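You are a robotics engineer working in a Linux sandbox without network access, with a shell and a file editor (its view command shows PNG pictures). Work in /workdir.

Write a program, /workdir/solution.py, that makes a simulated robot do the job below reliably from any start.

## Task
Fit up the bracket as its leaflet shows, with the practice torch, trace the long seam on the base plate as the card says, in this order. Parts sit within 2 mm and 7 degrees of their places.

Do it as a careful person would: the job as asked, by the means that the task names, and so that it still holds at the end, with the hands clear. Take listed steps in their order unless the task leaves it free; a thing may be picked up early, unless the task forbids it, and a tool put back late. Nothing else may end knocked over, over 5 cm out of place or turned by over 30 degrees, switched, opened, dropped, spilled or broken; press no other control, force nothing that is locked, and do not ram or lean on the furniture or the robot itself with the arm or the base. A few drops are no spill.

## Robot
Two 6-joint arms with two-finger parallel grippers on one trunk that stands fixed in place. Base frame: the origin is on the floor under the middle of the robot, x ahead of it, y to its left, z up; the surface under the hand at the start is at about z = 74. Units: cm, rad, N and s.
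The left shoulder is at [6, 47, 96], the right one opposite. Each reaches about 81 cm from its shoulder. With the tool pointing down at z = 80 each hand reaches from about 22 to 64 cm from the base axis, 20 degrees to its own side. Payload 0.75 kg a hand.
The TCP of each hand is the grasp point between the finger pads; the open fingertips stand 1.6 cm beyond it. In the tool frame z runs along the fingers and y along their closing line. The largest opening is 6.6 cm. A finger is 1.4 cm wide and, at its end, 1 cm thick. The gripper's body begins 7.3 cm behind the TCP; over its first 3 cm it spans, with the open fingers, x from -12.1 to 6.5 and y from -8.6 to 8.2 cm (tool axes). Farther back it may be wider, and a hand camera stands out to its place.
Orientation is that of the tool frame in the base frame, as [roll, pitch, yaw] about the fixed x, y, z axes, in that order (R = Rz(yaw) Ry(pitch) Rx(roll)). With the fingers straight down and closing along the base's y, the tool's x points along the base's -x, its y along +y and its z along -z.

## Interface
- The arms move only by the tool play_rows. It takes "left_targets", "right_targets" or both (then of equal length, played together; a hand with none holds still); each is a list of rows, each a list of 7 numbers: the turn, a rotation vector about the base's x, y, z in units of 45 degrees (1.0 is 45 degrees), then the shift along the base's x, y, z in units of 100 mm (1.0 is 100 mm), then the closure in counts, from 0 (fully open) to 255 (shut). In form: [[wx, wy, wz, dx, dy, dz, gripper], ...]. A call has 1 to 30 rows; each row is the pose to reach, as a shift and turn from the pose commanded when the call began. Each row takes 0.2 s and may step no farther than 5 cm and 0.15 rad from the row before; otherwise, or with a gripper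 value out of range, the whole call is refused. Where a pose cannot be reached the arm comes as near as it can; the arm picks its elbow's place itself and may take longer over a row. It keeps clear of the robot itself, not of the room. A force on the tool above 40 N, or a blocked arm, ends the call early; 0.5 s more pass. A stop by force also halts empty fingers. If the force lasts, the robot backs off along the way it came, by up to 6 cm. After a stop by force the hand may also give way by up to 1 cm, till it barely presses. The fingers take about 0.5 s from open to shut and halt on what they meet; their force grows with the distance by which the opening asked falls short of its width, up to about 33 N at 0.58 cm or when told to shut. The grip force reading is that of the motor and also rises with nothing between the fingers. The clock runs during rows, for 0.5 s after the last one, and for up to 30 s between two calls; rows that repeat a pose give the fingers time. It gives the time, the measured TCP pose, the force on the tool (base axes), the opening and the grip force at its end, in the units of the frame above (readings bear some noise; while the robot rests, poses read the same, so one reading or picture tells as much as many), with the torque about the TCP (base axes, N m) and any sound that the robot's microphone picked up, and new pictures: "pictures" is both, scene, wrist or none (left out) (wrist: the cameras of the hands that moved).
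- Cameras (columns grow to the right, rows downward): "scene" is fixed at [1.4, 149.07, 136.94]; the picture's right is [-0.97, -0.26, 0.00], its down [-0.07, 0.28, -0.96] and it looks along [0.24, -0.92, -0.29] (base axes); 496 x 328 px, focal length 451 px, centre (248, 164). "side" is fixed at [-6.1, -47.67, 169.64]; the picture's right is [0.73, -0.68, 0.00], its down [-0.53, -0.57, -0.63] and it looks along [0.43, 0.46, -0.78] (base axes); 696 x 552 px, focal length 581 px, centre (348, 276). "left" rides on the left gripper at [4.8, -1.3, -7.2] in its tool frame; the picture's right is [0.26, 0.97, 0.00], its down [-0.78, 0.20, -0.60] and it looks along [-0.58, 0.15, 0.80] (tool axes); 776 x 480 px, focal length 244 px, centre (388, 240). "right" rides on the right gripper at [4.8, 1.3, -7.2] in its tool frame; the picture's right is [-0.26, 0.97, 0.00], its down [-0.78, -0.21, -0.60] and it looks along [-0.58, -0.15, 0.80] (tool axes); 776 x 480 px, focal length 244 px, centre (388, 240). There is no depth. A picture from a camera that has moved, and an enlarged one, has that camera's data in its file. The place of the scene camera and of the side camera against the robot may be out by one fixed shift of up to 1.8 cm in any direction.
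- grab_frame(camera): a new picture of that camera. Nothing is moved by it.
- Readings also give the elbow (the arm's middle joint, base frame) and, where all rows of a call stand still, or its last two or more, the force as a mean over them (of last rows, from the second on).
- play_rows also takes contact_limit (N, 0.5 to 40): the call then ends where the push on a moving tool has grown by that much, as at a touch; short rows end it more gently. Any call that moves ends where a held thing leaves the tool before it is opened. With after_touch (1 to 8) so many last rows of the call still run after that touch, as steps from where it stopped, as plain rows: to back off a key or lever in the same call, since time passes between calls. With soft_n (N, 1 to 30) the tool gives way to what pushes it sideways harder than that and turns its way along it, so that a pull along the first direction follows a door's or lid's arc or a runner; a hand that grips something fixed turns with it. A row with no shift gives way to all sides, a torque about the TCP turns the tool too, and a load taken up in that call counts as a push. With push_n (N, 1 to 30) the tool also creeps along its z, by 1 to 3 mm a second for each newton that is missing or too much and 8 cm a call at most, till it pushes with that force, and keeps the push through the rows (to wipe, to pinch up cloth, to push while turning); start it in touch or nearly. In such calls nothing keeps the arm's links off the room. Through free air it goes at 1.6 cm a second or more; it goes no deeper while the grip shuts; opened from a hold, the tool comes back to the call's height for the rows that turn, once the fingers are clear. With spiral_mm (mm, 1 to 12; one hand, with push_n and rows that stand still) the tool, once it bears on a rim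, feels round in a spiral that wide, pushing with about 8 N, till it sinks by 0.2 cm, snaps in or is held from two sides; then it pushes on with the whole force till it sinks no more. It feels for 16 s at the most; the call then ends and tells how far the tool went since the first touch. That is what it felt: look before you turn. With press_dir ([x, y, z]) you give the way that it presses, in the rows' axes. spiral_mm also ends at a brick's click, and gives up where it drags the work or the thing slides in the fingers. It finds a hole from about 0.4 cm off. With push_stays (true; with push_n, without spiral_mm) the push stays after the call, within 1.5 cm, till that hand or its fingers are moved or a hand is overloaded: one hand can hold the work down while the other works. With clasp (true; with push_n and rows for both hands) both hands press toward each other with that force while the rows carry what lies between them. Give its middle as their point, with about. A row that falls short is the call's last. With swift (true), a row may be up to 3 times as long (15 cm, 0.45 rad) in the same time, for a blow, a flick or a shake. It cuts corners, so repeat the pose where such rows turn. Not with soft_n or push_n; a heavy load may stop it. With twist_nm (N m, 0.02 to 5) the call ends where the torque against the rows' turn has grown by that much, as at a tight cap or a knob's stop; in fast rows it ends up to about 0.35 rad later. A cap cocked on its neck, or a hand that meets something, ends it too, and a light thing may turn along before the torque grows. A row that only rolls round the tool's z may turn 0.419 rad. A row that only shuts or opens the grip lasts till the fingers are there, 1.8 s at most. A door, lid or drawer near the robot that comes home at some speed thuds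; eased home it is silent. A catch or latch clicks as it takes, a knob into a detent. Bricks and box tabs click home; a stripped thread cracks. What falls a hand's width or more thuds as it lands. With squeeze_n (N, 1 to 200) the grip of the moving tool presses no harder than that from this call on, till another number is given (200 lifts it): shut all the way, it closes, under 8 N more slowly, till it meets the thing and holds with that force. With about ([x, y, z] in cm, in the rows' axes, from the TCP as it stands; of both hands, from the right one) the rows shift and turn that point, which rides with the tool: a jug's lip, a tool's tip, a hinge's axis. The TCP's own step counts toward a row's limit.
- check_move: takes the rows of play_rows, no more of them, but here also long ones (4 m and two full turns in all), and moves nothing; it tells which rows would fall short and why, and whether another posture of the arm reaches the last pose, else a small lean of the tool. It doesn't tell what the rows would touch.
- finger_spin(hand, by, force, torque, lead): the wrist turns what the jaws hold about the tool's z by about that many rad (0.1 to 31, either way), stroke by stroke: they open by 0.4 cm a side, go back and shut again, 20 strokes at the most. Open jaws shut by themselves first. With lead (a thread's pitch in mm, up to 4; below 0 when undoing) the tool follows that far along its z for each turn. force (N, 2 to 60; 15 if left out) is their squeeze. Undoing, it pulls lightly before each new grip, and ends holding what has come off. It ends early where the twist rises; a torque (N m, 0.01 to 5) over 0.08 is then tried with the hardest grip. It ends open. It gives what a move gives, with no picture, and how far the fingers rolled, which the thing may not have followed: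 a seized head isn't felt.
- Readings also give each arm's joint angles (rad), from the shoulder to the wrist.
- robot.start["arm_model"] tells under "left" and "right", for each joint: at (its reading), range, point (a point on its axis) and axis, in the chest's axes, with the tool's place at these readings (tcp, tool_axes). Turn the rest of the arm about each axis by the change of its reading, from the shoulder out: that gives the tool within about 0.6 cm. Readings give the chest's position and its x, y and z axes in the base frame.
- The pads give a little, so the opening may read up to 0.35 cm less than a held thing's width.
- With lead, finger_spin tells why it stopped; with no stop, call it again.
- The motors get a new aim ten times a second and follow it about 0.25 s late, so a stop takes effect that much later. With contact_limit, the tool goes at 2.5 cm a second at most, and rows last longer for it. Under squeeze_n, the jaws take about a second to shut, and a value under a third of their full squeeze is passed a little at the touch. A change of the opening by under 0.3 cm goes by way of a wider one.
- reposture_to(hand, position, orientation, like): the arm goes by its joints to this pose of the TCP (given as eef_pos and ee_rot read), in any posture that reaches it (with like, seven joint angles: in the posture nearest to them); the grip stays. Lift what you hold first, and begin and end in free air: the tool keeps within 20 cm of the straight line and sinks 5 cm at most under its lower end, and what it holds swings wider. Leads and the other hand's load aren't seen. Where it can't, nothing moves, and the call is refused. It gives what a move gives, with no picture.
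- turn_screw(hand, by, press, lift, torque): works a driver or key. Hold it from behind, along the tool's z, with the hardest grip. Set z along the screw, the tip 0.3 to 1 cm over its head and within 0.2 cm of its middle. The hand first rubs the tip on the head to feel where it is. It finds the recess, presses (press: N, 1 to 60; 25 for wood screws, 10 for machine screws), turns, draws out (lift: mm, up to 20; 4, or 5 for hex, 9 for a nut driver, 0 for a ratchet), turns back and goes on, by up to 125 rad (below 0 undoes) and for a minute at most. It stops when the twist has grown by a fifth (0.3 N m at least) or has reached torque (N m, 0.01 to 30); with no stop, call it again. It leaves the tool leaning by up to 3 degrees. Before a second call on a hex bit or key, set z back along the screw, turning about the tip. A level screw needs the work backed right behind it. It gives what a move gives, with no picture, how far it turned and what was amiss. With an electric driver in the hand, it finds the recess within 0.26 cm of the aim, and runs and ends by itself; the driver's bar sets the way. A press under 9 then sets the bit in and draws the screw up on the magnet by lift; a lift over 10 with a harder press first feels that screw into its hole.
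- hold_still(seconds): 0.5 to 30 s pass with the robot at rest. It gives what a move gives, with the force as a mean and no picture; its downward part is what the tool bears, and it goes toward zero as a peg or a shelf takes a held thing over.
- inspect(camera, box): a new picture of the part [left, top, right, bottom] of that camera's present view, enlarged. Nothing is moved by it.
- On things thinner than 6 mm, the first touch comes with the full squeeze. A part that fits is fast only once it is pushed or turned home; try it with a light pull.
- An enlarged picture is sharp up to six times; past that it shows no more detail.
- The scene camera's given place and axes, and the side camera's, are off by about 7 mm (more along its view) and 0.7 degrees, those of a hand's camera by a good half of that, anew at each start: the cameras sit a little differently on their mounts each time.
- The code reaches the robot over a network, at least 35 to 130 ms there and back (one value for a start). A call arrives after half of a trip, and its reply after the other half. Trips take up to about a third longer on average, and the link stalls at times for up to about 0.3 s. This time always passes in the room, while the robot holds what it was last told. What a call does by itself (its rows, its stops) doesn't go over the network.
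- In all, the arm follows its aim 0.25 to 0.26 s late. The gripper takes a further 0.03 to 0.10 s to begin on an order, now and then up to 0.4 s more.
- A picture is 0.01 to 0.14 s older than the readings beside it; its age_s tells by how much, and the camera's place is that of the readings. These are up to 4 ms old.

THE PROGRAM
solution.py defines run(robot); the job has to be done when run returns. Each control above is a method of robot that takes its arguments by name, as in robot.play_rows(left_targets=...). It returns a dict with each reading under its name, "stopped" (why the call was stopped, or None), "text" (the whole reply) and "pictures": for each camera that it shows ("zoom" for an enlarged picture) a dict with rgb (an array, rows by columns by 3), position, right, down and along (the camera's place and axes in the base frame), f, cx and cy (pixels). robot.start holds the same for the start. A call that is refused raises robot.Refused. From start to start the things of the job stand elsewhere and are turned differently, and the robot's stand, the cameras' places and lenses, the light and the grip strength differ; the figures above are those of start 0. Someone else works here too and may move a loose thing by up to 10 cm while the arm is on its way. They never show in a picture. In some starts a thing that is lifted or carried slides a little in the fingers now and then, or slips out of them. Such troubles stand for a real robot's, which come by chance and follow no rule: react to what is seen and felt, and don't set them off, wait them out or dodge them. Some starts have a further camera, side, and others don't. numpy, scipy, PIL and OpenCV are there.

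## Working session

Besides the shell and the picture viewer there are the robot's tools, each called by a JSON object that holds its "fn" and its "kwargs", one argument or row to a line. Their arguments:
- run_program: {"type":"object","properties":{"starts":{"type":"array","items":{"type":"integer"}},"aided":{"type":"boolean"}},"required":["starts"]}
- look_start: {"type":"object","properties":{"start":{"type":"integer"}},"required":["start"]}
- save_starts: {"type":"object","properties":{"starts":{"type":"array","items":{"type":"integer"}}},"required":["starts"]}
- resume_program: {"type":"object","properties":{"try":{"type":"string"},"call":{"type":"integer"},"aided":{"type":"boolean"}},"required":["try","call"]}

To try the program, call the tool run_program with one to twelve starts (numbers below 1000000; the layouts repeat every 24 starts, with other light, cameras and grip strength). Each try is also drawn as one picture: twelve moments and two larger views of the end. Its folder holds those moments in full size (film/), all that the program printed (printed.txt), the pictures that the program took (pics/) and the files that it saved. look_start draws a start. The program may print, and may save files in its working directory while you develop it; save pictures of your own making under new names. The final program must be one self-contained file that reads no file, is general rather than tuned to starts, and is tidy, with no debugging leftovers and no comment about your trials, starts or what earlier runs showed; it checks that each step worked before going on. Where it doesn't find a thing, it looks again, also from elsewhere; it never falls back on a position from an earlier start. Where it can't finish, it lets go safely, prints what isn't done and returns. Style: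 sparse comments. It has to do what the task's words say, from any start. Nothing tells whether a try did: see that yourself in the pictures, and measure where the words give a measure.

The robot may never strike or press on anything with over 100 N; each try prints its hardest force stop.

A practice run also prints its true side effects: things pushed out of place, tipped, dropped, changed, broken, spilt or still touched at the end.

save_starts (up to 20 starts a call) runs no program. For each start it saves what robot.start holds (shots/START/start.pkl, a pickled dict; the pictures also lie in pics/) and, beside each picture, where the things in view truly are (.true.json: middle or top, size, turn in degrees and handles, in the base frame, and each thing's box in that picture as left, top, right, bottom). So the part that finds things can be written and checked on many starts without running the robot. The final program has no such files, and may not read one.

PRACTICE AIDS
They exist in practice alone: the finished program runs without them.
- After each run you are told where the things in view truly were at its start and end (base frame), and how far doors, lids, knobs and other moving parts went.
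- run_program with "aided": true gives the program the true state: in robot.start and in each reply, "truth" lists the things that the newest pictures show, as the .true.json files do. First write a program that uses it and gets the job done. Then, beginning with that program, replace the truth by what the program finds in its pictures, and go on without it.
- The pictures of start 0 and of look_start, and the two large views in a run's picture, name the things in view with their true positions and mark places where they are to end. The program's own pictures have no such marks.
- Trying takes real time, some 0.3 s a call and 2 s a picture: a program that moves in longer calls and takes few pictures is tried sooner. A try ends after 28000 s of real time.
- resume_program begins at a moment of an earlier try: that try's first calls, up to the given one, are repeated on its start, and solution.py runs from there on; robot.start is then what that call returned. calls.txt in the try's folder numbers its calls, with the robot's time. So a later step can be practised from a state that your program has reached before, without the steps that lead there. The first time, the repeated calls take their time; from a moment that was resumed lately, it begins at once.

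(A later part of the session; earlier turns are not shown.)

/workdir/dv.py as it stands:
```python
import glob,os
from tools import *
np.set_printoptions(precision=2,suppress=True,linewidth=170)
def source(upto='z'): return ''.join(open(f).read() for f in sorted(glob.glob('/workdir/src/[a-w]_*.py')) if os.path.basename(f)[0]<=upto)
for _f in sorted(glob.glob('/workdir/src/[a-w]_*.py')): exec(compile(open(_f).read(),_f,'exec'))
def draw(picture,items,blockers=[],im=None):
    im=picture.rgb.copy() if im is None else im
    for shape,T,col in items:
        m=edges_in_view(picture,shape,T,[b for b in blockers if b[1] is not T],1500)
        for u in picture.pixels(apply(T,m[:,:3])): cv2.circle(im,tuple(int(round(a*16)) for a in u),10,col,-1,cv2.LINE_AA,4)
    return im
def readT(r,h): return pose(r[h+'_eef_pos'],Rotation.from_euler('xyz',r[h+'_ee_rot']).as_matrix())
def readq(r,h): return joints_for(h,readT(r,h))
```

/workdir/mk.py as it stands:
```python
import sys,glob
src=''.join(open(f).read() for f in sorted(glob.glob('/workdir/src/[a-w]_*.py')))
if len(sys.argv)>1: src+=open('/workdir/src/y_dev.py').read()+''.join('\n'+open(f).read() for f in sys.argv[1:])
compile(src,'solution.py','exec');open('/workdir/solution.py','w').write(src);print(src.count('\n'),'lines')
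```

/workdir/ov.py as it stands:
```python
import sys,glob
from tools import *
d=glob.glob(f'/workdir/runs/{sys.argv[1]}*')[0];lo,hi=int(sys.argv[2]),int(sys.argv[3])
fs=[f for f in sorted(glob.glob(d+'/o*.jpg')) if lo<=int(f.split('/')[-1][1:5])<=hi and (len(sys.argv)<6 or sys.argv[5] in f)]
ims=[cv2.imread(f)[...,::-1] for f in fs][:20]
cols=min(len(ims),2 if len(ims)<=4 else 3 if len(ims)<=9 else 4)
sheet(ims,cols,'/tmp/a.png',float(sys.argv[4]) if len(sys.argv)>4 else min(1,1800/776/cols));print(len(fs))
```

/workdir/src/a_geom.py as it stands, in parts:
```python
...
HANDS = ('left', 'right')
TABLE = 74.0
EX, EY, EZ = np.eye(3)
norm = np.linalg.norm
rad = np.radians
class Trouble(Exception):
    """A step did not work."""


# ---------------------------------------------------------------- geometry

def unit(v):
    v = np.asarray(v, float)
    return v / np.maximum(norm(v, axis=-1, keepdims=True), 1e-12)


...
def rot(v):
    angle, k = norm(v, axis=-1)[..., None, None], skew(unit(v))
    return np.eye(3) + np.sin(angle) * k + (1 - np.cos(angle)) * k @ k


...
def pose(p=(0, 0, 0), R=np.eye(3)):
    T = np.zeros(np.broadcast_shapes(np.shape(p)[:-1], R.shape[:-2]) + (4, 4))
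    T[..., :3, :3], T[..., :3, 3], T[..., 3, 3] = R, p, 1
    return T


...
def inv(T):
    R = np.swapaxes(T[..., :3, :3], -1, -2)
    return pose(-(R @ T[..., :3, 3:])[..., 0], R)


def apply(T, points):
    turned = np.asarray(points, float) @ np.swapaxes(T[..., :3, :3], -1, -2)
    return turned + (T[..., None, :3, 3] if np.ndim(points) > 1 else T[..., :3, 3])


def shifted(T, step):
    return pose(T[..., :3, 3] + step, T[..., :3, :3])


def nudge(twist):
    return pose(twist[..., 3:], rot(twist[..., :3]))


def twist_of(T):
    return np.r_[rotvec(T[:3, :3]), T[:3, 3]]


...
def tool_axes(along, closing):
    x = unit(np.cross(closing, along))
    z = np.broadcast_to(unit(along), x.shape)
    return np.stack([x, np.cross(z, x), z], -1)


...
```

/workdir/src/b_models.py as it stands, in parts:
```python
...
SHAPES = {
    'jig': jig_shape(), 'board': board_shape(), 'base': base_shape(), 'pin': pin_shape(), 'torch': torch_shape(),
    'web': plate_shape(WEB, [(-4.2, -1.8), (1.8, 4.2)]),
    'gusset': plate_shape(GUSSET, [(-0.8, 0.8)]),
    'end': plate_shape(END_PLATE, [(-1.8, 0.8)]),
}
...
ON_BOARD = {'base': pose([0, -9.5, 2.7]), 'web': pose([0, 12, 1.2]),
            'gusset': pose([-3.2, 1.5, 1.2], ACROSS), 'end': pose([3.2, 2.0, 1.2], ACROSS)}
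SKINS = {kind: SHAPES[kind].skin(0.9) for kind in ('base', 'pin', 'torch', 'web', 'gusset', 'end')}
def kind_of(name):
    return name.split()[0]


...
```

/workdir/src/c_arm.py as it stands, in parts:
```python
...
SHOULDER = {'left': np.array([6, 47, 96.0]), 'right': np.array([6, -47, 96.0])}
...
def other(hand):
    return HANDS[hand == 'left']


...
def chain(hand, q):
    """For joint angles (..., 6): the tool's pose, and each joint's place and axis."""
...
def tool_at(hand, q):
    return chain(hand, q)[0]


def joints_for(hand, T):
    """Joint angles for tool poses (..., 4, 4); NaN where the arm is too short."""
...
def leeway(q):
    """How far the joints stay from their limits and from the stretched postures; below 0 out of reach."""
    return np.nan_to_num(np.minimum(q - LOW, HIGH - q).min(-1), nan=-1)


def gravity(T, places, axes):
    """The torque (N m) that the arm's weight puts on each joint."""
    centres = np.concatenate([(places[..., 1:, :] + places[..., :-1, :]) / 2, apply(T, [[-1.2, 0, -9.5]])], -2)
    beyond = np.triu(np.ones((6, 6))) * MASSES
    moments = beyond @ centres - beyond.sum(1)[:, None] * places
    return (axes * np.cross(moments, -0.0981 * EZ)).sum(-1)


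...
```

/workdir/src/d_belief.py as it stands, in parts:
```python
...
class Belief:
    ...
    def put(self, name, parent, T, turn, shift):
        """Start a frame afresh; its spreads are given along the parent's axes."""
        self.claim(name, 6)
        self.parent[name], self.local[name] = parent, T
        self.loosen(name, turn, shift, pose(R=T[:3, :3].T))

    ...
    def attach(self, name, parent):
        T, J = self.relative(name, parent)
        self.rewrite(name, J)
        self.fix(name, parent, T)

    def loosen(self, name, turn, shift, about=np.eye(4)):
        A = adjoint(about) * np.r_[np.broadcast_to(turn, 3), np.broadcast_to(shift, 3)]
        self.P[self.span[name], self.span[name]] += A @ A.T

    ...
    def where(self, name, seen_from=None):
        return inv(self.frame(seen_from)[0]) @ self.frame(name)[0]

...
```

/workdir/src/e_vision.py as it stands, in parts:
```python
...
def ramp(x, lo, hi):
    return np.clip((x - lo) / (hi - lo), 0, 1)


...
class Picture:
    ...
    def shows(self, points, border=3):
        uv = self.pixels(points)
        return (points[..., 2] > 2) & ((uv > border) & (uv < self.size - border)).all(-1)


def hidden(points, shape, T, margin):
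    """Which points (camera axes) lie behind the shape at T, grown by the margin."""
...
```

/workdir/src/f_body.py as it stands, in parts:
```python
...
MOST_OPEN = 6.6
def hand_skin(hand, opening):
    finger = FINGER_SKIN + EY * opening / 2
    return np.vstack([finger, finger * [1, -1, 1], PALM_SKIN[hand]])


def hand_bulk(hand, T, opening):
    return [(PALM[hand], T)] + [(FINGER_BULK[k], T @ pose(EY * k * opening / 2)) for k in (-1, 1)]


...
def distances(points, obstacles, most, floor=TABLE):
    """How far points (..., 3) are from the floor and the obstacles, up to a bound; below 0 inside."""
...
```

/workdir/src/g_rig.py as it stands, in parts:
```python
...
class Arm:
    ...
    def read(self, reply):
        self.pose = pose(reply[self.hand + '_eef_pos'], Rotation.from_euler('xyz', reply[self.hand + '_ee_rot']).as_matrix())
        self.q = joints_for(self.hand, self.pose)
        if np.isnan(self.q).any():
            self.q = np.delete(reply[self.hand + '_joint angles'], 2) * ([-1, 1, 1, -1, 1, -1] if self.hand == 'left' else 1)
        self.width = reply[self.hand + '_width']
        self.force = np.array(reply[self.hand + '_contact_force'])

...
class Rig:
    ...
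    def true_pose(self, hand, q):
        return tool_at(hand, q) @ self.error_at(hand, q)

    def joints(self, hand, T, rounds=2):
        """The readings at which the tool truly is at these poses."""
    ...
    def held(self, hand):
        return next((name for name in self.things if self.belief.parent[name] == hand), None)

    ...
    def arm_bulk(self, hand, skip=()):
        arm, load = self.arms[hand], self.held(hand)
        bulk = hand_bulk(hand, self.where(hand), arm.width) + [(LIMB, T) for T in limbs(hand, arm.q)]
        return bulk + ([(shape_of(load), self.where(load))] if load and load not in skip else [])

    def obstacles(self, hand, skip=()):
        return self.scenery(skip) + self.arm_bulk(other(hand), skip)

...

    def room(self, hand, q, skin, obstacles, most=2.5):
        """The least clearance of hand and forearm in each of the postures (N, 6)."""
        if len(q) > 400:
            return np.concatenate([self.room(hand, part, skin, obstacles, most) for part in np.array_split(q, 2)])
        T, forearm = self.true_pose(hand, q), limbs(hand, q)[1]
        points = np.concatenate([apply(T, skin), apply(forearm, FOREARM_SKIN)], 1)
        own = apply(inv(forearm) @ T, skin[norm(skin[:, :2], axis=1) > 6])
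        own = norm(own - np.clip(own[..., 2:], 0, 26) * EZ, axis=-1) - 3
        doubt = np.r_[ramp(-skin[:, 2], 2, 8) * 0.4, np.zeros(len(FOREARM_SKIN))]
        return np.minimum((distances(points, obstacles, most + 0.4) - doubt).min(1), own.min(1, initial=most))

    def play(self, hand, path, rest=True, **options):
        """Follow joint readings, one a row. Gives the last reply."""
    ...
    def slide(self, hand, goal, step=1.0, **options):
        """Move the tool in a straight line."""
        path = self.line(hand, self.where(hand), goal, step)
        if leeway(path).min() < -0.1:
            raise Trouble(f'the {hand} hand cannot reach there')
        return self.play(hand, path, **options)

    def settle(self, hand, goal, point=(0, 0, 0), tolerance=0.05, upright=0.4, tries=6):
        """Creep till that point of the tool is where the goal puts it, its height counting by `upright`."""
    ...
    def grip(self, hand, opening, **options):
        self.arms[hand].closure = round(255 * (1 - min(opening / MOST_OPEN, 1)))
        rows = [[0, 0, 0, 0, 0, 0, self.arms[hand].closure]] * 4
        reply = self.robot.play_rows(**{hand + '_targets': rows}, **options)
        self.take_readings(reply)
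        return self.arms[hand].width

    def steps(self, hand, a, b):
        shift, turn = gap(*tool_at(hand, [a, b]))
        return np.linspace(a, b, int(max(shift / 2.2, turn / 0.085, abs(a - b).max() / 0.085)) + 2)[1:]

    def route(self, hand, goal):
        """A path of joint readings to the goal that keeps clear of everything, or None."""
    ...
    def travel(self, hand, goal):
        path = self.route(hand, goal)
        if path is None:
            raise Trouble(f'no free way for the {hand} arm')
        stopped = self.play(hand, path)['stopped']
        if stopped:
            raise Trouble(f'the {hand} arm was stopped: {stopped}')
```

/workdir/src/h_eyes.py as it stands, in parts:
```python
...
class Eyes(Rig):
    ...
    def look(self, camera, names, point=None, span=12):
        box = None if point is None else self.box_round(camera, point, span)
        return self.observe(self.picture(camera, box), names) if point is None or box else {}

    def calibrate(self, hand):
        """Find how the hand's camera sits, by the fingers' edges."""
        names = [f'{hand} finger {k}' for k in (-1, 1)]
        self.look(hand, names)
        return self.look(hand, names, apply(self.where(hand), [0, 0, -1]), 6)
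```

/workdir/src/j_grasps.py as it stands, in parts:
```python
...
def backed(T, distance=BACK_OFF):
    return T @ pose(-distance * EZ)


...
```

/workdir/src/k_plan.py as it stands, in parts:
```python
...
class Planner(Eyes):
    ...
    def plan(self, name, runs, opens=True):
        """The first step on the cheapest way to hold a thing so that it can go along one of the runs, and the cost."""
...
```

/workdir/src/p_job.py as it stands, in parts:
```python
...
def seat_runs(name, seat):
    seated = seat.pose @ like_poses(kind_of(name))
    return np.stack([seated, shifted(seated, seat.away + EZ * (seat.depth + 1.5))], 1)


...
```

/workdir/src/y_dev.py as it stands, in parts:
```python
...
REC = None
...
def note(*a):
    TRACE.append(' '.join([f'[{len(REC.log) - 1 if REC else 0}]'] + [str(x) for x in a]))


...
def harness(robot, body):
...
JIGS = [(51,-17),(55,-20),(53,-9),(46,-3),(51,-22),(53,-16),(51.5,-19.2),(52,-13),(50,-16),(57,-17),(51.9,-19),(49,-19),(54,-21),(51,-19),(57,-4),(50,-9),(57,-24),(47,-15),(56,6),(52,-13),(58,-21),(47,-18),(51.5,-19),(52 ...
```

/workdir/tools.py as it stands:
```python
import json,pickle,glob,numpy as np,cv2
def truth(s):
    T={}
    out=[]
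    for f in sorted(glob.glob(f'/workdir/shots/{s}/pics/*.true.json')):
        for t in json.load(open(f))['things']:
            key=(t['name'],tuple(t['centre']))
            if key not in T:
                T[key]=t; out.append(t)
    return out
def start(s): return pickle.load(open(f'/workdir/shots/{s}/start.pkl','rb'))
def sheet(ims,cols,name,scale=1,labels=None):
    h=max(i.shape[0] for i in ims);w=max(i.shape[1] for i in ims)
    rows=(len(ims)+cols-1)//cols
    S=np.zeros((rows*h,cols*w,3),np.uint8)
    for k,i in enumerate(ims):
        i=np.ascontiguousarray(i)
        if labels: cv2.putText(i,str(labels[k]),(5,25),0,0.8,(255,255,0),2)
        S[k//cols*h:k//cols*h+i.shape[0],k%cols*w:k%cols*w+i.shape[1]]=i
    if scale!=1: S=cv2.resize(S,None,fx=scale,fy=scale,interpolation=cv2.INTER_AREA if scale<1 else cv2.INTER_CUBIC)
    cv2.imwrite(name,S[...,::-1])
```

```bash
cd /workdir && cat > src/m_skills.py <<'E'


# ---------------------------------------------------------------- handling

PARKED = {'left': np.array([-0.25, -0.45, 1.9, 0, 1.35, 0]), 'right': np.array([0.25, -0.45, 1.9, 0, 1.35, 0])}
IN_PADS = np.array([[0.15, 1, 0.15], [1, 0.1, 1]])


class Hands(Planner):
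    def park(self, hand):
        if abs(self.arms[hand].q - PARKED[hand]).max() > 0.1:
            self.travel(hand, PARKED[hand])

    def reach(self, hand, T):
        """Travel to a pose, the other arm making way if need be."""
        goal, rival = self.joints(hand, T), other(hand)
        if leeway(goal) < -0.1:
            raise Trouble(f'the {hand} hand cannot reach there')
        if not self.held(rival):
            path = self.steps(hand, self.arms[hand].q, goal)
            if self.room(hand, path, self.skin(hand), [(shape, T) for shape, T in self.arm_bulk(rival)], 4, -99).min() < 4:
                self.park(rival)
        self.travel(hand, goal)
        self.check_hold(hand)

    def check_hold(self, hand):
        name = self.held(hand)
        if name and self.arms[hand].width < 0.12:
            self.belief.attach(name, None)
            raise Lost(name)

    def in_sight(self, camera, eye, points, screens):
        """The share of the points that a camera would see from that pose."""
        local = apply(inv(eye), points)
        seen = self.lenses[camera].shows(local, 15)
        for shape, T in screens:
            seen[seen] &= ~hidden(local[seen], shape, inv(eye) @ T, -0.05)
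        return seen.mean()

    def watch(self, hand, points, skip=()):
        """Bring a free hand to where its camera has a good view of the points, across the other hand's view."""
        middle, count = points.mean(0), 700
        along = unit(unit(middle - SHOULDER[hand]) + self.rng.normal(size=(count, 3)) * 0.6)
        turns = tool_axes(along, np.cross(along, EZ) * -1 + self.rng.normal(size=(count, 3)) * 0.4)
        tools = pose(middle, turns) @ pose(-np.outer(self.rng.uniform(9, 32, count), EZ) - 1.5 * EX)
        q = np.vstack([self.arms[hand].q, self.joints(hand, tools, 1)])
        q = q[leeway(q) > 0.05]
        q = q[self.room(hand, q, hand_skin(hand, MOST_OPEN), self.obstacles(hand), 5) > 4]
        tools = self.true_pose(hand, q)
        eyes = tools @ self.where(hand + ' camera', hand)
        sight = middle - eyes[:, :3, 3]
        crossing = norm(np.cross(unit(sight), unit(middle - self.where(other(hand) + ' camera')[:3, 3])), axis=1)
        merit = (0.4 + crossing) / (norm(sight, axis=1) + 12) * (1 - 0.25 * ramp(abs(q - self.arms[hand].q).max(1), 0, 0.1))
        order = np.argsort(-merit)[:40]
        screens = self.obstacles(hand, skip)
        merit = [merit[k] * self.in_sight(hand, eyes[k], points, screens + hand_bulk(hand, tools[k], self.arms[hand].width))
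                 for k in order]
        for k in order[np.argsort(merit)[::-1][:3]]:
            if (q[k] == self.arms[hand].q).all():
                return
            path = self.route(hand, q[k])
            if path is not None:
                self.play(hand, path)
                return

    def outline(self, name):
        skin = SKINS[kind_of(name)]
        return apply(self.where(name), skin[::len(skin) // 30 + 1])

    def study(self, name, cameras, point=None, span=None):
        """Look at a thing and what is round it. Gives the best share of its edges that was seen."""
        points = self.outline(name)
        point = points.mean(0) if point is None else point
        span = span or np.ptp(points, axis=0).max() + 8
        shares = [self.look(camera, self.things, point, span).get(name) for camera in cameras if camera in self.lenses]
        return max([share for share in shares if share is not None], default=None)

    def find_in_hand(self, name, cameras, **view):
        hand = self.belief.parent[name]
        for turn, shift in ((0.02, 0.08), (0.25, 0.7)):
            self.belief.loosen(name, *IN_PADS * [[turn], [shift]], self.where(hand, name))
            if (self.study(name, cameras, **view) or 0) >= 0.5:
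                return
        raise Lost(name)

    def pick(self, name, hand, grasp, place):
        """Take a thing from where it rests, or from the other hand."""
        giver, like = self.belief.parent[name], inv(self.where(name)) @ place

        def goal():
            return self.where(name) @ like @ grasp.pose

        self.grip(hand, grasp.opening)
        self.reach(hand, backed(goal()))
        if giver in HANDS:
            self.find_in_hand(name, [giver, hand])
        else:
            self.belief.loosen(name, [0, 0, 0.01], [0.1, 0.1, 0.02], pose(R=self.where(name)[:3, :3].T))
            if (self.study(name, [hand]) or 0) < 0.5:
                self.watch(other(hand), self.outline(name), [name])
                if (self.study(name, [other(hand), 'side']) or 0) < 0.5:
                    raise Lost(name)
        back = self.clear_at(hand, name, like @ grasp.pose)
        self.slide(hand, backed(goal(), back))
        self.study(name, [hand, giver])
        self.settle(hand, backed(goal(), back), tolerance=0.1)
        if self.slide(hand, goal(), 0.5, contact_limit=8)['stopped']:
            self.slide(hand, backed(goal()))
            raise Trouble(f'the {hand} hand touched something on its way to the {name}')
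        self.settle(hand, goal(), tolerance=0.08, upright=0.7)
        off = twist_of(inv(self.where(hand)) @ goal()) * [0, 1, 0, 1, 0, 1]
        if abs(self.grip(hand, 0) - grasp.width + 0.1) > 0.35:
            self.let_go(hand, grasp.opening)
            raise Trouble(f'the {hand} hand missed the {name}')
        self.belief.put(name, hand, nudge(off) @ inv(grasp.pose), *IN_PADS * [[0.04], [0.15]])
        if giver in HANDS:
            self.let_go(giver, self.arms[giver].width + 1.6)
        else:
            self.slide(hand, shifted(self.where(hand), LIFT * EZ), 0.6)
        self.check_hold(hand)
        self.find_in_hand(name, [hand, giver])

    def clear_at(self, hand, name, tool):
        """How far behind a grasp the fingertips are clear of the thing."""
        skin = apply(inv(tool), SKINS[kind_of(name)])
        return min(PAD_END + 0.4 - skin[abs(skin[:, 0]) < 1.5, 2].min(initial=1), BACK_OFF)

    def let_go(self, hand, opening):
        self.grip(hand, opening)
        self.slide(hand, backed(self.where(hand)), 0.7)

    def bring(self, name, runs, opens=True):
        """Get a thing into a hand that can take it along one of the runs. Gives the hand and the run."""
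        for _ in range(8):
            step, cost = self.plan(name, runs(), opens)
            if not np.isfinite(cost):
                break
            if step.action == 'finish':
                return step.hand, step.place
            holder = self.belief.parent[name]
            if step.action == 'lay':
                self.lay(name, holder, step.place)
            elif step.action == 'pass':
                self.reach(holder, step.place @ self.where(holder, name))
                self.pick(name, step.hand, step.grasp, self.where(name))
            else:
                self.pick(name, step.hand, step.grasp, step.place)
        raise Trouble(f'no way to bring the {name} to its place')

    def lay(self, name, hand, place):
        self.reach(hand, shifted(place, LIFT * EZ) @ self.where(hand, name))
        self.watch(other(hand), self.outline(name), [name])
        self.find_in_hand(name, [hand, other(hand)])
        self.slide(hand, shifted(place, 0.5 * EZ) @ self.where(hand, name))
        self.settle(hand, shifted(place, 0.5 * EZ) @ self.where(hand, name), tolerance=0.15)
        self.slide(hand, shifted(place, -0.15 * EZ) @ self.where(hand, name), 0.15, contact_limit=3)
        self.belief.put(name, None, place, 0.05, [0.3, 0.3, 0.05])
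        self.let_go(hand, self.arms[hand].width + 1.6)

    def seat(self, name, seat):
        hand, run = self.bring(name, lambda: self.where(seat.parent) @ seat_runs(name, seat))
        seated, cameras = inv(self.where(seat.parent)) @ run[0], [hand, other(hand), 'side']

        def tool(height, away=0.0):
            return self.where(seat.parent) @ shifted(seated, height * EZ + away * seat.away) @ self.where(hand, name)

        def foot():
            return apply(self.where(name, hand), -seat.depth * EZ * (name != 'base'))

        self.reach(hand, tool(seat.depth + 2.5, 1.5))
        self.watch(other(hand), apply(run[0] @ inv(self.where(name)), self.outline(name)), [name])
        self.look(hand, self.things)
        self.find_in_hand(name, cameras)
        self.slide(hand, tool(seat.depth + 0.7, 0.4), 0.6)
        for attempt in range(4):
            self.find_in_hand(name, cameras)
            self.settle(hand, tool(seat.depth + 0.25), foot(), 0.03)
            self.study(name, cameras)
            self.settle(hand, tool(seat.depth + 0.25), foot(), 0.03)
            note('over', twist_of(self.where(name, seat.parent) @ inv(seated)), self.where(name, seat.parent)[:3, 3] - seated[:3, 3])
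            self.slide(hand, tool(-0.15), 0.12, contact_limit=4)
            self.find_in_hand(name, cameras)
            miss = apply(self.where(name, seat.parent), SHAPES[kind_of(name)].corners) - apply(seated, SHAPES[kind_of(name)].corners)
            note('down', miss.mean(0), abs(miss).max(0), self.arms[hand].force)
            if miss[:, 2].max() < 0.25 + 0.6 * (kind_of(name) == 'pin'):
                break
            self.slide(hand, shifted(self.where(hand), EZ * (seat.depth + 0.4 - miss[:, 2].min())), 0.4)
        self.belief.put(name, seat.parent, seated, 0.03, 0.15)
        self.let_go(hand, self.arms[hand].width + 1.6)
        self.study(name, cameras)
        note('seated', twist_of(inv(seated) @ self.where(name, seat.parent)))
        return hand
E
python3 - <<'E'
p='/workdir/src/a_geom.py';s=open(p).read()
s=s.replace('''    """A step did not work."""
''','''    """A step did not work."""


class Lost(Trouble):
    """The named thing is not where it was thought to be."""
''')
open(p,'w').write(s)
p='/workdir/src/g_rig.py';s=open(p).read()
s=s.replace("def room(self, hand, q, skin, obstacles, most=2.5):","def room(self, hand, q, skin, obstacles, most=2.5, floor=TABLE):")
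s=s.replace("self.room(hand, part, skin, obstacles, most) for","self.room(hand, part, skin, obstacles, most, floor) for")
s=s.replace("distances(points, obstacles, most + 0.4)","distances(points, obstacles, most + 0.4, floor)")
s=s.replace("own.min(1, initial=most))","own.min(1, initial=most) * 3)")
open(p,'w').write(s)
E
cat > ex/e2.py <<'E'
def setup(robot,jig):
    r=Hands(robot);b=r.belief
    T=robot.start['truth'];t={x['name']:x for x in T}
    w=t['web plate'];B=pose(np.r_[w['centre'][:2],74],rot(EZ*rad(w['yaw'])))@pose([0,-12,0])
    b.put('board',None,B,[1e-4,1e-4,.02],[.2,.2,1e-3]);b.put('jig',None,pose([*jig,74],rot(EZ*rad(-90))),[1e-4,1e-4,.08],[1,1,1e-3])
    for n in ON_BOARD: b.put(n,'board',ON_BOARD[n],0.01,0.05)
    r.things=['jig','board',*ON_BOARD]
    for h in HANDS: r.park(h)
    for h in HANDS: r.calibrate(h)
    for h,p,R in (('left',[30,20,98],tool(-20,10)),('right',[32,-25,98],tool(20,10))):
        r.reach(h,pose(p,R));r.look(h,r.things)
    r.look('side',r.things,r.where('jig')[:3,3]+[-3,12,0],45)
    L=[]
    for e in REC.log: L+=e[2].get('truth') or []
    pins={tuple(np.round(x['centre'][:2],0)):x for x in L if x['name']=='red lock pin'}
    for k,p in enumerate(sorted(pins.values(),key=lambda p:-p['centre'][1])):
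        b.put(f'pin {k}',None,pose(p['centre'])@pose([0,0,-0.2]),0.005,[0.1,0.1,0.03]);r.things.append(f'pin {k}')
    p=[x for x in L if x['name']=='practice torch'][0]
    R=rot(EZ*rad(p['yaw']))@rot(EX*rad(p['tilt']))
    b.put('torch',None,pose(p['handles'][0],R),0.02,0.2);r.things.append('torch')
    for h,p,R in (('left',[36,10,92],tool(-10,0)),('right',[42,-18,92],tool(0,-5)),('right',[36,-30,92],tool(60,15))):
        r.reach(h,pose(p,R));r.look(h,r.things)
    note('jig',r.where('jig')[:3,3],'board',r.where('board')[:3,3],B[:3,3])
    return r
DOWN=np.diag([-1.,1,-1])
def tool(yaw=0,pitch=0,roll=0): return rot(EZ*rad(yaw))@rot(-EY*rad(pitch))@rot(EX*rad(roll))@DOWN
def body(robot):
    r=setup(robot,JIGS[22])
    r.seat('base',SEATS['base'])
    r.seat('pin 1',PIN_SEATS[1]);r.seat('pin 0',PIN_SEATS[0])
    for n in ('web','gusset','end'): r.seat(n,SEATS[n])
def run(robot): harness(robot,body)
E
cat >> src/y_dev.py <<'E'


def traced(cls, name, describe):
    inner = getattr(cls, name)
    def outer(self, *a, **k):
        t = time.process_time()
        result = inner(self, *a, **k)
        note(name, describe(self, result, *a, **k), f'({time.process_time() - t:.1f}s)' if time.process_time() - t > 1 else '')
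        return result
    setattr(cls, name, outer)


def tilt_of(T): return round(np.degrees(np.arccos(-T[2, 2])))
traced(Planner, 'plan', lambda s, r, n, *a: f'{n} {r[1]:.1f} {r[0].action} {r[0].hand} w{r[0].grasp.width:.1f} c{r[0].grasp.cost:.1f} z{r[0].grasp.pose[:3, 2]} p{r[0].grasp.pose[:3, 3]}')
traced(Rig, 'travel', lambda s, r, h, q: f'{h} {s.where(h)[:3, 3]} tilt {tilt_of(s.where(h))} q{q}')
traced(Rig, 'settle', lambda s, r, h, *a, **k: f'{h} left {r:.3f}')
traced(Rig, 'grip', lambda s, r, h, o, **k: f'{h} {o:.1f} -> {r} F{s.arms[h].force}')
traced(Rig, 'slide', lambda s, r, h, T, *a, **k: f'{h} miss {s.where(h)[:3, 3] - T[:3, 3]} F{s.arms[h].force} ' + ('SOUND ' + r['text'][-200:] if 'click' in r['text'] or 'thud' in r['text'] else ''))
traced(Hands, 'watch', lambda s, r, h, p, *a: f"{h} dist {norm(s.where(h + ' camera')[:3, 3] - p.mean(0)):.0f}")
E
python3 -c "
from dv import *
for h in HANDS: print(tool_at(h,PARKED[h]))
print(truth(22))"; python3 mk.py ex/e2.py
```

```text
[[ -0.91   0.25   0.32  33.89]
 [  0.23   0.97  -0.08  39.88]
 [ -0.33   0.    -0.94 110.39]
 [  0.     0.     0.     1.  ]]
[[ -0.91  -0.25   0.32  33.89]
 [ -0.23   0.97   0.08 -39.88]
 [ -0.33   0.    -0.94 110.39]
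 [  0.     0.     0.     1.  ]]
[{'name': 'base plate', 'centre': [32.3, 12.1, 76.7], 'size': [22.0, 5.8, 0.6], 'yaw': -96.0, 'tilt': 0, 'foot_top_z': [76.4, 77.0], 'box': [295, 38, 465, 153]}, {'name': 'web plate', 'centre': [53.6, 9.8, 77.9], 'size': [14.4, 0.5, 6.6], 'yaw': -96.0, 'tilt': 0, 'foot_top_z': [74.6, 81.2], 'box': [294, 209, 379, 254]}, {'name': 'small gusset', 'centre': [43.6, 14.1, 77.5], 'size': [3.7, 0.5, 5.7], 'yaw': -6.0, 'tilt': 0, 'foot_top_z': [74.6, 80.4], 'box': [371, 169, 383, 203]}, {'name': 'end plate', 'centre': [43.3, 7.7, 78.2], 'size': [5.2, 0.5, 7.2], 'yaw': -6.0, 'tilt': 0, 'foot_top_z': [74.6, 81.8], 'box': [326, 152, 345, 200]}, {'name': 'red lock pin', 'centre': [47.9, 3.8, 77.4], 'size': [1.8, 1.8, 4.4], 'yaw': 18.0, 'tilt': 0, 'foot_top_z': [75.2, 79.6], 'box': [302, 185, 316, 204]}, {'name': 'red lock pin', 'centre': [62.3, 17.7, 76.2], 'size': [1.8, 1.8, 4.4], 'yaw': -176.0, 'tilt': 0, 'foot_top_z': [74.0, 78.4], 'box': [369, 259, 378, 277]}, {'name': 'practice torch', 'centre': [36.4, -21.9, 75.5], 'size': [3.0, 26.1, 8.9], 'yaw': 152.0, 'tilt': 13, 'foot_top_z': [68.3, 82.7], 'handles': [[38.6, -17.8, 77.2]], 'box': [1, 0, 226, 140]}, {'name': 'cream parts board', 'centre': [41.7, 11.0, 75.7], 'size': [24.0, 29.0, 3.4], 'yaw': -96.0, 'tilt': 0, 'foot_top_z': [74.0, 77.4], 'box': [281, 13, 476, 250]}, {'name': 'torch run card', 'centre': [70.7, -40.8, 87.3], 'size': [30.0, 19.3, 26.5], 'yaw': -90.0, 'tilt': 0, 'foot_top_z': [74.0, 100.5], 'box': [123, 260, 176, 284]}]
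1582 lines
```

{"fn": "run_program", "kwargs": {
  "starts": [22],
  "aided": true
}}

```text
start 22: the program ran to its end; ended at 74 s after 40 calls; force stops 0; side effects: br plate is still touched; picture: runs/014_start22/film.png
truly, at the start (base frame, cm): base plate middle [32.3, 12.1, 76.7], turned -96.0 degrees; web plate middle [53.6, 9.8, 77.9], turned -96.0 degrees; small gusset middle [43.6, 14.1, 77.5], turned -6.0 degrees; end plate middle [43.3, 7.7, 78.2], turned -6.0 degrees; red lock pin middle [47.9, 3.8, 77.4], turned 18.0 degrees; red lock pin middle [62.3, 17.7, 76.2], turned -176.0 degrees; practice torch middle [36.4, -21.9, 75.5], turned 152.0 degrees; cream parts board middle [41.7, 11.0, 75.7], turned -96.0 degrees; torch run card middle [70.7, -40.8, 87.3], turned -90.0 degrees
truly, at the end (base frame, cm): base plate middle [35.6, 7.7, 76.4], turned -97.0 degrees; web plate middle [53.6, 9.8, 77.9], turned -96.0 degrees; small gusset middle [43.6, 14.1, 77.5], turned -6.0 degrees; end plate middle [43.3, 7.6, 78.2], turned -6.0 degrees; red lock pin middle [47.9, 3.8, 77.4], turned 18.0 degrees; red lock pin middle [62.3, 17.7, 76.2], turned -176.0 degrees; practice torch middle [36.4, -21.9, 75.5], turned 152.0 degrees; cream parts board middle [41.7, 11.0, 75.7], turned -96.0 degrees; leaflet middle [77.8, 1.7, 87.3], turned -93.0 degrees
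truly, parts that move: teal mailer left inner wall turns from 90 (shut) to 0 (open) degrees: -0 at the start, -0 to -0 on the way, -0 at the end
base'])
    ~~~~~~^^^^^^^^^^^^^^^^^^^^^^
  File "solution.py", line 1407, in seat
    self.reach(hand, tool(seat.depth + 2.5, 1.5))
    ~~~~~~~~~~^^^^^^^^^^^^^^^^^^^^^^^^^^^^^^^^^^^
  File "solution.py", line 1260, in reach
    self.travel(hand, goal)
    ~~~~~~~~~~~^^^^^^^^^^^^
  File "solution.py", line 1537, in outer
    result = inner(self, *a, **k)
  File "solution.py", line 942, in travel
    raise Trouble(f'the {hand} arm was stopped: {stopped}')
<run_path>.Trouble: the right arm was stopped: stopped in row 6 (right hand): the arm was blocked; the commanded pose is now the measured one
```

```bash
cd /workdir && cat runs/014*/trace.txt | cut -c1-220; python3 ov.py 014 15 40
```

```text
[1] travel left [ 34.    39.94 110.94] tilt 20 q[-0.25 -0.45  1.9   0.    1.35  0.  ] 
[2] travel right [ 33.99 -39.83 111.11] tilt 20 q[ 0.25 -0.45  1.9   0.    1.35  0.  ] 
[3] see left x1.0 left finger -1:0.79/0.78 left finger 1:0.94/0.80
[4] see left x2.9 left finger -1:0.82/0.01 left finger 1:0.95/0.02
[5] see right x1.0 right finger -1:0.93/0.69 right finger 1:0.88/0.69
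[6] see right x2.4 right finger -1:0.96/0.01 right finger 1:0.87/0.01
[7] travel left [29.81 20.13 98.66] tilt 11 q[-0.89 -0.05  1.91  0.1   1.13 -0.58] 
[8] see left x1.0 board:0.77/1.11 base:0.87/1.01 web:0.80/1.13 gusset:0.76/1.10 end:0.67/1.15
[9] travel right [ 31.94 -25.02  98.6 ] tilt 11 q[ 0.74 -0.13  1.99 -0.07  1.11  0.42] 
[10] see right x1.0 jig:0.78/0.62 board:0.86/0.70 base:0.83/0.58
[11] see side x2.3 jig:0.83/1.75 board:0.87/1.71 base:0.90/1.68 web:0.79/1.73 end:0.83/1.72
[12] travel left [35.67 10.03 92.14] tilt 1 q[-0.88  0.47  1.37  0.01  1.32 -0.71] 
[13] see left x1.0 board:0.91/0.12 base:0.80/0.13 web:0.88/0.11 gusset:0.73/0.10 end:0.88/0.12 pin 0:0.92/0.18 pin 1:0.79/0.12 torch:0.77/0.36
[14] travel right [ 41.77 -18.09  92.12] tilt 4 q[0.66 0.46 1.4  0.05 1.34 0.65] 
[15] see right x1.0 jig:0.83/0.11 board:0.79/0.22 end:0.95/0.21 pin 1:0.79/0.12 torch:0.68/0.24
[16] travel right [ 35.99 -29.96  92.14] tilt 15 q[ 0.43 -0.06  2.16  0.21  0.83 -0.73] 
[17] see right x1.0 jig:0.76/0.39 board:0.81/0.48 web:0.73/0.41 gusset:0.75/0.47 end:0.63/0.44 pin 0:0.92/0.41 pin 1:0.85/0.38 torch:0.68/0.31
[17] jig [ 51.63 -19.11  74.  ] board [41.65 10.96 74.  ] [41.67 11.05 74.  ]
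[17] plan base 1.9 pick right w5.8 c1.4 z[-0.5   0.   -0.87] p[0.65 0.   1.12] 
[18] grip right 6.6 -> 6.58 F[ 1.9  0.9 -0.6] 
[19] travel left [ 34.05  39.57 110.83] tilt 21 q[-0.25 -0.45  1.9   0.    1.35  0.  ] 
[20] travel right [31.53  9.4  81.25] tilt 30 q[ 1.08  0.81  1.24  0.32  0.61 -0.59] 
[21] see right x1.0 board:0.88/0.24 base:0.93/0.23 web:0.97/0.24 gusset:0.91/0.22 end:0.74/0.25
[22] slide right miss [-0.29 -0.29 -0.11] F[-2.  -1.4 -0.4]  
[23] see right x1.0 board:0.85/0.04 base:0.94/0.03 end:0.73/0.04
[29] settle right left 0.224 
[30] slide right miss [-0.37  0.12  0.18] F[-2.1 -1.9 -0.1]  
[36] settle right left 0.291 
[37] grip right 0.0 -> 5.75 F[-2.8 -2.5  0.6] 
[38] slide right miss [-0.53 -0.59 -2.87] F[ 0.3  0.9 -5. ]  
[39] see right x1.0 board:0.92/0.05 base:0.90/0.02 end:0.77/0.05
[39] plan base 0.0 finish right w5.8 cinf z[-0.48 -0.01 -0.88] p[ 0.52 -0.01  1.26] 
[40] STOP stopped in row 6 (right hand): the arm was blocked; the commanded pose is now the measured one
[40] Traceback (most recent call last):
  File "solution.py", line 1522, in harness
    body(REC)
    ~~~~^^^^^
  File "solution.py", line 1579, in body
    r.seat('base',SEATS['base'])
    ~~~~~~^^^^^^^^^^^^^^^^^^^^^^
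  File "solution.py", line 1407, in seat
    self.reach(hand, tool(seat.depth + 2.5, 1.5))
    ~~~~~~~~~~^^^^^^^^^^^^^^^^^^^^^^^^^^^^^^^^^^^
  File "solution.py", line 1260, in reach
    self.travel(hand, goal)
    ~~~~~~~~~~~^^^^^^^^^^^^
  File "solution.py", line 1537, in outer
    result = inner(self, *a, **k)
  File "solution.py", line 942, in travel
    raise Trouble(f'the {hand} arm was stopped: {stopped}')
<run_path>.Trouble: the right arm was stopped: stopped in row 6 (right hand): the arm was blocked; the commanded pose is now the measured one

[40] cpu 8
5
```

View /workdir/runs/014_start22/film.png

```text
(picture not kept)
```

View /tmp/a.png

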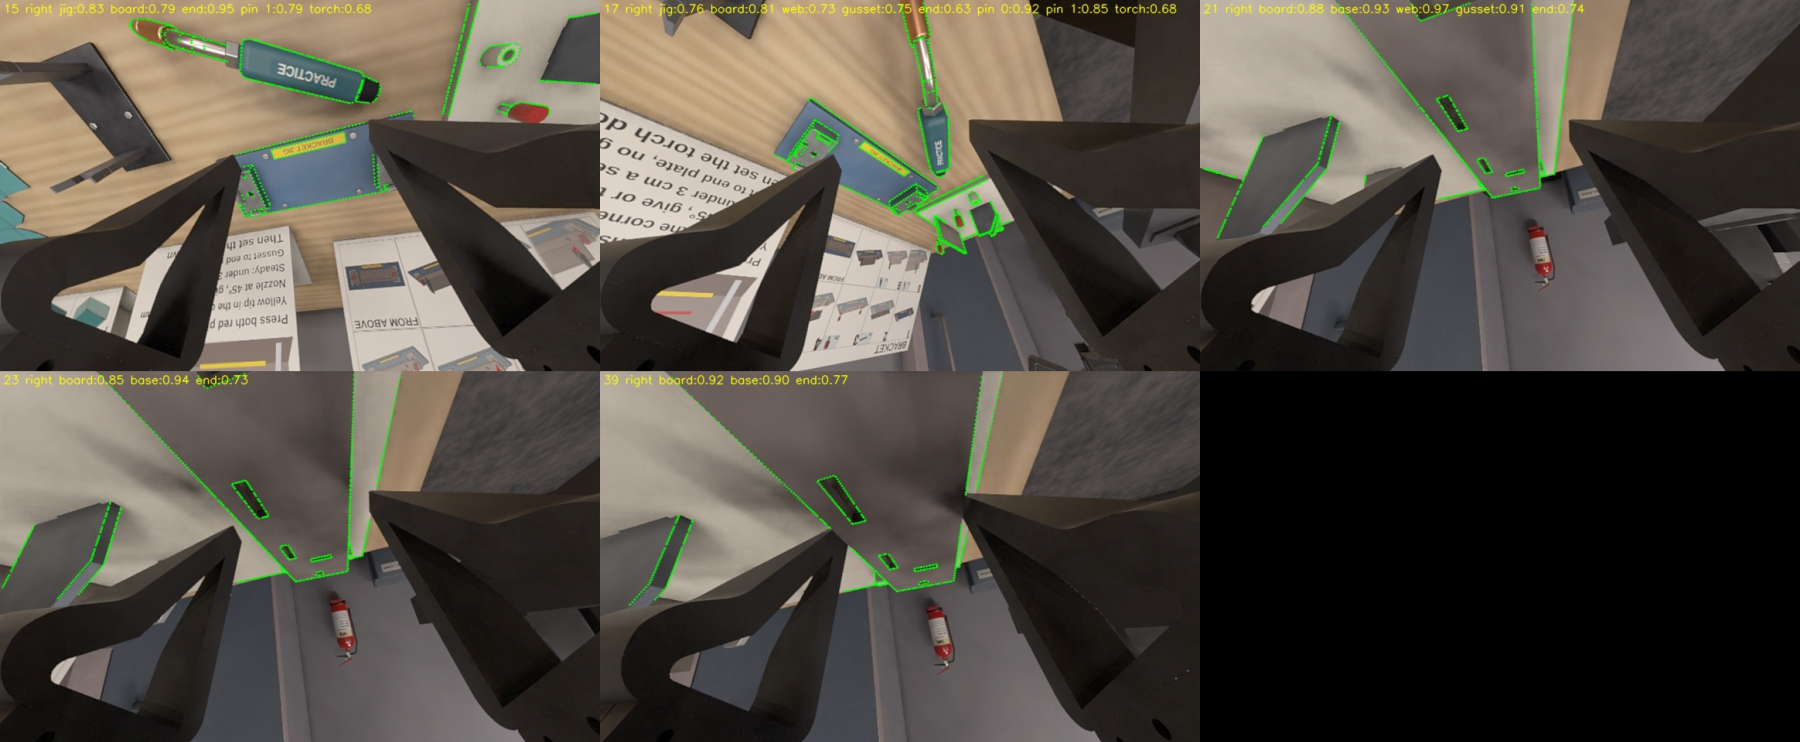

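```bash
cd /workdir && cat > jl.py <<'E'
from dv import *
import sys
np.set_printoptions(precision=1,suppress=True,linewidth=200)
L=pickle.load(open(glob.glob(f'runs/{sys.argv[1]}*')[0]+'/log.pkl','rb'));lo,hi=int(sys.argv[2]),int(sys.argv[3])
cmd={h:readT(L[0][2],h) for h in HANDS};prev={h:readq(L[0][2],h) for h in HANDS}
for i,(n,kw,r) in enumerate(L):
    if n!='play_rows': continue
    h='left' if 'left_targets' in kw else 'right'
    rows=np.array(kw[h+'_targets']);T=pose(cmd[h][:3,3]+rows[:,3:6]*10,rot(rows[:,:3]*np.pi/4)@cmd[h][:3,:3])
    a=joints_for(h,T);q=readq(r,h)
    if lo<=i<=hi:
        print(i,h,len(rows),f"t{r['clock']:.1f}",'dq',(q-prev[h])*1e3,'aim-q',(a[-1]-q)*1e3,'peak-prev',(a[max(0,len(a)-4)]-prev[h])*1e3, 'load',gravity(*chain(h,q))[1:5])
    cmd[h]=T[-1];prev[h]=q
    if r['stopped']: cmd[h]=readT(r,h)
E
python3 jl.py 014 0 40; python3 -c "
import pickle
L=pickle.load(open('runs/014_start22/log.pkl','rb'));print(L[38][2]['text'])"
```

```text
1 left 16 t4.0 dq [ 664.7 -697.7  640.4  -23.  -297.1  910.3] aim-q [-17.8 -12.1  14.8  21.9 -16.8 -15.2] peak-prev [ 649.9 -717.4  662.9   -1.9 -316.9  897.2] load [2.6 4.  0.  0.3]
2 right 15 t7.7 dq [-502.1 -714.8  431.6   16.7  -78.8 -751.1] aim-q [ 10.8  -8.9  16.6 -17.2 -14.6   9.6] peak-prev [-494.2 -731.4  455.9   -0.7  -96.5 -743.5] load [ 2.6  4.  -0.   0.3]
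7 left 14 t13.3 dq [-664.7  365.1   46.8  123.9 -241.6 -585.8] aim-q [ -6.   12.4  -6.7   8.4  -1.1 -17.5] peak-prev [-673.7  388.7   47.4  134.4 -245.7 -605.3] load [ 4.5  3.8 -0.1  0.2]
9 right 13 t17.3 dq [ 502.1  302.3  122.2  -90.  -257.6  419.1] aim-q [ 5.4  8.3  1.7 -9.8 -2.9 14.9] peak-prev [ 510.5  321.   131.2 -101.8 -263.4  436. ] load [4.1 3.8 0.1 0.2]
12 left 10 t21.5 dq [   5.7  538.6 -537.4  -91.   184.8 -145.9] aim-q [ -0.5   7.1 -21.9   4.9   9.6  -3.4] peak-prev [   8.1  561.7 -566.4  -88.1  197.4 -151.3] load [ 7.2  3.6 -0.1  0.1]
14 right 11 t25.0 dq [ -77.6  591.2 -587.2  113.5  228.4  251.2] aim-q [-0.9  1.  -9.9  2.   0.6 -2.2] peak-prev [ -81.5  608.2 -604.1  117.5  232.1  251. ] load [7.1 3.6 0.  0. ]
16 right 20 t30.3 dq [ -240.6  -498.4   730.6   187.5  -473.4 -1413.8] aim-q [ 12.8  -7.9  13.  -25.4 -31.7  27.6] peak-prev [ -230.7  -516.9   750.4   164.1  -508.1 -1388.2] load [ 4.3  3.5 -0.2  0.2]
18 right 4 t32.8 dq [-0.  -0.5  1.   0.1 -0.5 -0.2] aim-q [ 12.9  -7.4  12.1 -25.5 -31.2  27.8] peak-prev [ 12.8  -7.9  13.  -25.4 -31.7  27.6] load [ 4.3  3.5 -0.2  0.2]
19 left 19 t37.4 dq [ 653.1 -895.3  487.4  -25.1   58.4  725.4] aim-q [-15.9  -8.5  13.1  21.3 -16.  -16.6] peak-prev [ 640.2 -911.4  508.2   -5.7   45.4  710.8] load [2.6 4.  0.  0.3]
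20 right 22 t42.5 dq [ 664.1  861.8 -896.7  111.5 -248.1  146.2] aim-q [  5.1 -15.5   3.4 -30.3 -19.4  25.9] peak-prev [ 672.2  864.9 -900.6   83.2 -270.5  174.2] load [ 8.7  3.7 -0.2  0.4]
22 right 6 t45.2 dq [  2.8  65.8 -60.9  -8.2  -6.3  10.8] aim-q [  7.4  -7.8 -16.8 -31.4  -7.7  33.1] peak-prev [ 13.2  77.  -85.  -41.6 -16.2  45.9] load [ 8.9  3.7 -0.2  0.4]
24 right 5 t47.3 dq [  0.5   6.2 -12.8   1.4   2.    0.5] aim-q [  7.3 -10.4 -12.3 -33.2 -10.2  30.5] peak-prev [ 10.6  14.8 -32.3 -33.8  -5.2  32.9] load [ 8.9  3.7 -0.2  0.4]
25 right 4 t48.9 dq [  0.    0.1   0.3  10.9 -15.7 -11.7] aim-q [  7.1 -12.2  -9.7 -37.2  -3.1  35.2] peak-prev [  7.1 -12.   -9.3 -28.3 -21.7  25.6] load [ 8.9  3.8 -0.2  0.4]
26 right 5 t50.6 dq [ 0.1 -0.9  0.6 -4.3  7.2  2. ] aim-q [  7.  -11.2 -10.1 -33.   -7.8  33.4] peak-prev [  7.1 -12.1  -9.5 -39.3   2.5  37.3] load [ 8.9  3.8 -0.2  0.4]
27 right 4 t52.0 dq [ 0.  -0.2 -0.  -0.1  0.2  0.1] aim-q [  7.1 -11.8  -9.8 -33.   -8.5  33.5] peak-prev [  7.1 -12.   -9.8 -35.1 -11.3  35.6] load [ 8.9  3.8 -0.2  0.4]
28 right 4 t53.5 dq [-0.3 -0.6  1.3  2.6 -2.2 -2.5] aim-q [  7.4 -11.4 -11.1 -35.7  -6.7  36.2] peak-prev [  7.1 -12.   -9.8 -35.2 -11.9  35.7] load [ 8.9  3.8 -0.2  0.4]
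29 right 4 t54.9 dq [-0.2  0.5 -0.3  0.3 -0.1 -2.2] aim-q [  7.4 -12.6 -10.1 -33.7  -7.4  36.1] peak-prev [  7.2 -12.  -10.4 -35.4  -9.4  35.9] load [ 8.9  3.8 -0.2  0.4]
30 right 7 t57.5 dq [  7.6  54.6 -60.8  -5.4  10.9  11.2] aim-q [  6.3  -7.7 -16.9 -41.2  -6.7  42.5] peak-prev [ 16.9  66.3 -85.  -48.6   7.2  55.7] load [ 9.   3.8 -0.2  0.4]
31 right 5 t59.2 dq [-0.5  2.5 -5.8 -3.1  1.3  2.8] aim-q [  6.4  -9.9 -14.6 -39.2  -7.7  40.7] peak-prev [  3.1  11.9 -27.6 -44.3  -4.   45.4] load [ 9.1  3.8 -0.2  0.4]
32 right 5 t60.9 dq [ -0.6  -0.6   6.2   1.8 -10.4   1.2] aim-q [  7.2 -11.8 -14.4 -39.1  -6.9  37.5] peak-prev [  6.8 -12.4  -1.  -39.3 -20.3  40.7] load [ 9.1  3.8 -0.2  0.4]
33 right 4 t62.3 dq [ 0.  -0.   0.1 -0.2 -0.1 -3.3] aim-q [  6.9 -12.4 -14.3 -36.1  -5.8  38. ] peak-prev [  6.9 -12.4 -14.3 -38.3  -2.9  36.8] load [ 9.1  3.8 -0.2  0.4]
34 right 4 t63.8 dq [ 0.2 -0.6  2.1 -0.4 -4.2  0.3] aim-q [  6.7 -11.8 -16.4 -35.9  -1.   38. ] peak-prev [  6.9 -12.4 -14.3 -38.3  -2.2  40.2] load [ 9.1  3.8 -0.2  0.4]
35 right 4 t65.3 dq [ 0.2  0.  -1.3 -0.4  6.1  2.5] aim-q [  6.5 -12.5 -14.1 -35.2  -7.4  35.2] peak-prev [  6.8 -12.4 -15.3 -37.7   1.6  39.7] load [ 9.1  3.8 -0.2  0.4]
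36 right 4 t66.7 dq [-0.5 -0.4  0.1  1.9  1.1 -2. ] aim-q [  7.1 -12.1 -14.7 -39.6  -8.2  39.6] peak-prev [  6.7 -12.5 -14.7 -39.7 -10.1  39.7] load [ 9.1  3.8 -0.2  0.4]
37 right 4 t68.4 dq [-0.7 -0.6  0.8 -1.7 -0.9 -1.7] aim-q [  7.8 -11.5 -15.6 -37.8  -7.3  41.4] peak-prev [  7.1 -12.1 -14.7 -39.6  -8.2  39.6] load [ 9.   3.8 -0.2  0.4]
38 right 9 t70.8 dq [-1.7 -6.3 -6.5 -1.9 62.1  1.4] aim-q [  8.5 -60.1 -10.6 -33.8 -15.7  40.4] peak-prev [  6.8 -85.6 -24.5 -37.7  49.4  43.7] load [ 9.   3.7 -0.2  0.4]
40 right 13 t73.5 dq [-106.9   -4.7   11.2   46.    72.8  -75. ] aim-q [-287.9 -405.9   73.    32.1  154.8 -124.5] peak-prev [-302.6 -329.    63.5   57.8  173.2 -151.2] load [ 8.9  3.7 -0.2  0.3]
clock: 70.8
left_eef_pos: [34.14, 39.88, 110.91]
left_ee_rot: [-3.131, 0.342, 2.895]
left_contact_force: [0.1, 0.1, -0.2]
left_ft_torque: [-0.02, 0.01, -0.01]
left_width: 6.58
left_grasp_force: 0.0
left_joint angles: [0.239, -0.44, 0.0, 1.874, 0.012, 1.367, -0.01]
left_elbow: [-1.18, 48.63, 125.59]
right_eef_pos: [31.42, 11.0, 78.27]
right_ee_rot: [3.115, 0.506, -1.674]
right_contact_force: [0.3, 0.9, -5.0]
right_ft_torque: [0.13, -0.1, -0.05]
right_width: 5.75
right_grasp_force: 33.3
right_joint angles: [1.094, 0.927, 0.0, 1.112, 0.332, 0.663, -0.597]
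right_elbow: [18.55, -22.55, 109.11]
right joints allow a turn about the tool's z of: [3.665, -2.443]
chest position: [-0.0, -0.01, 96.01]
chest axes: [[1.0, 0.0, -0.0001], [0.0, 1.0, 0.0], [0.0001, 0.0, 1.0]]
```

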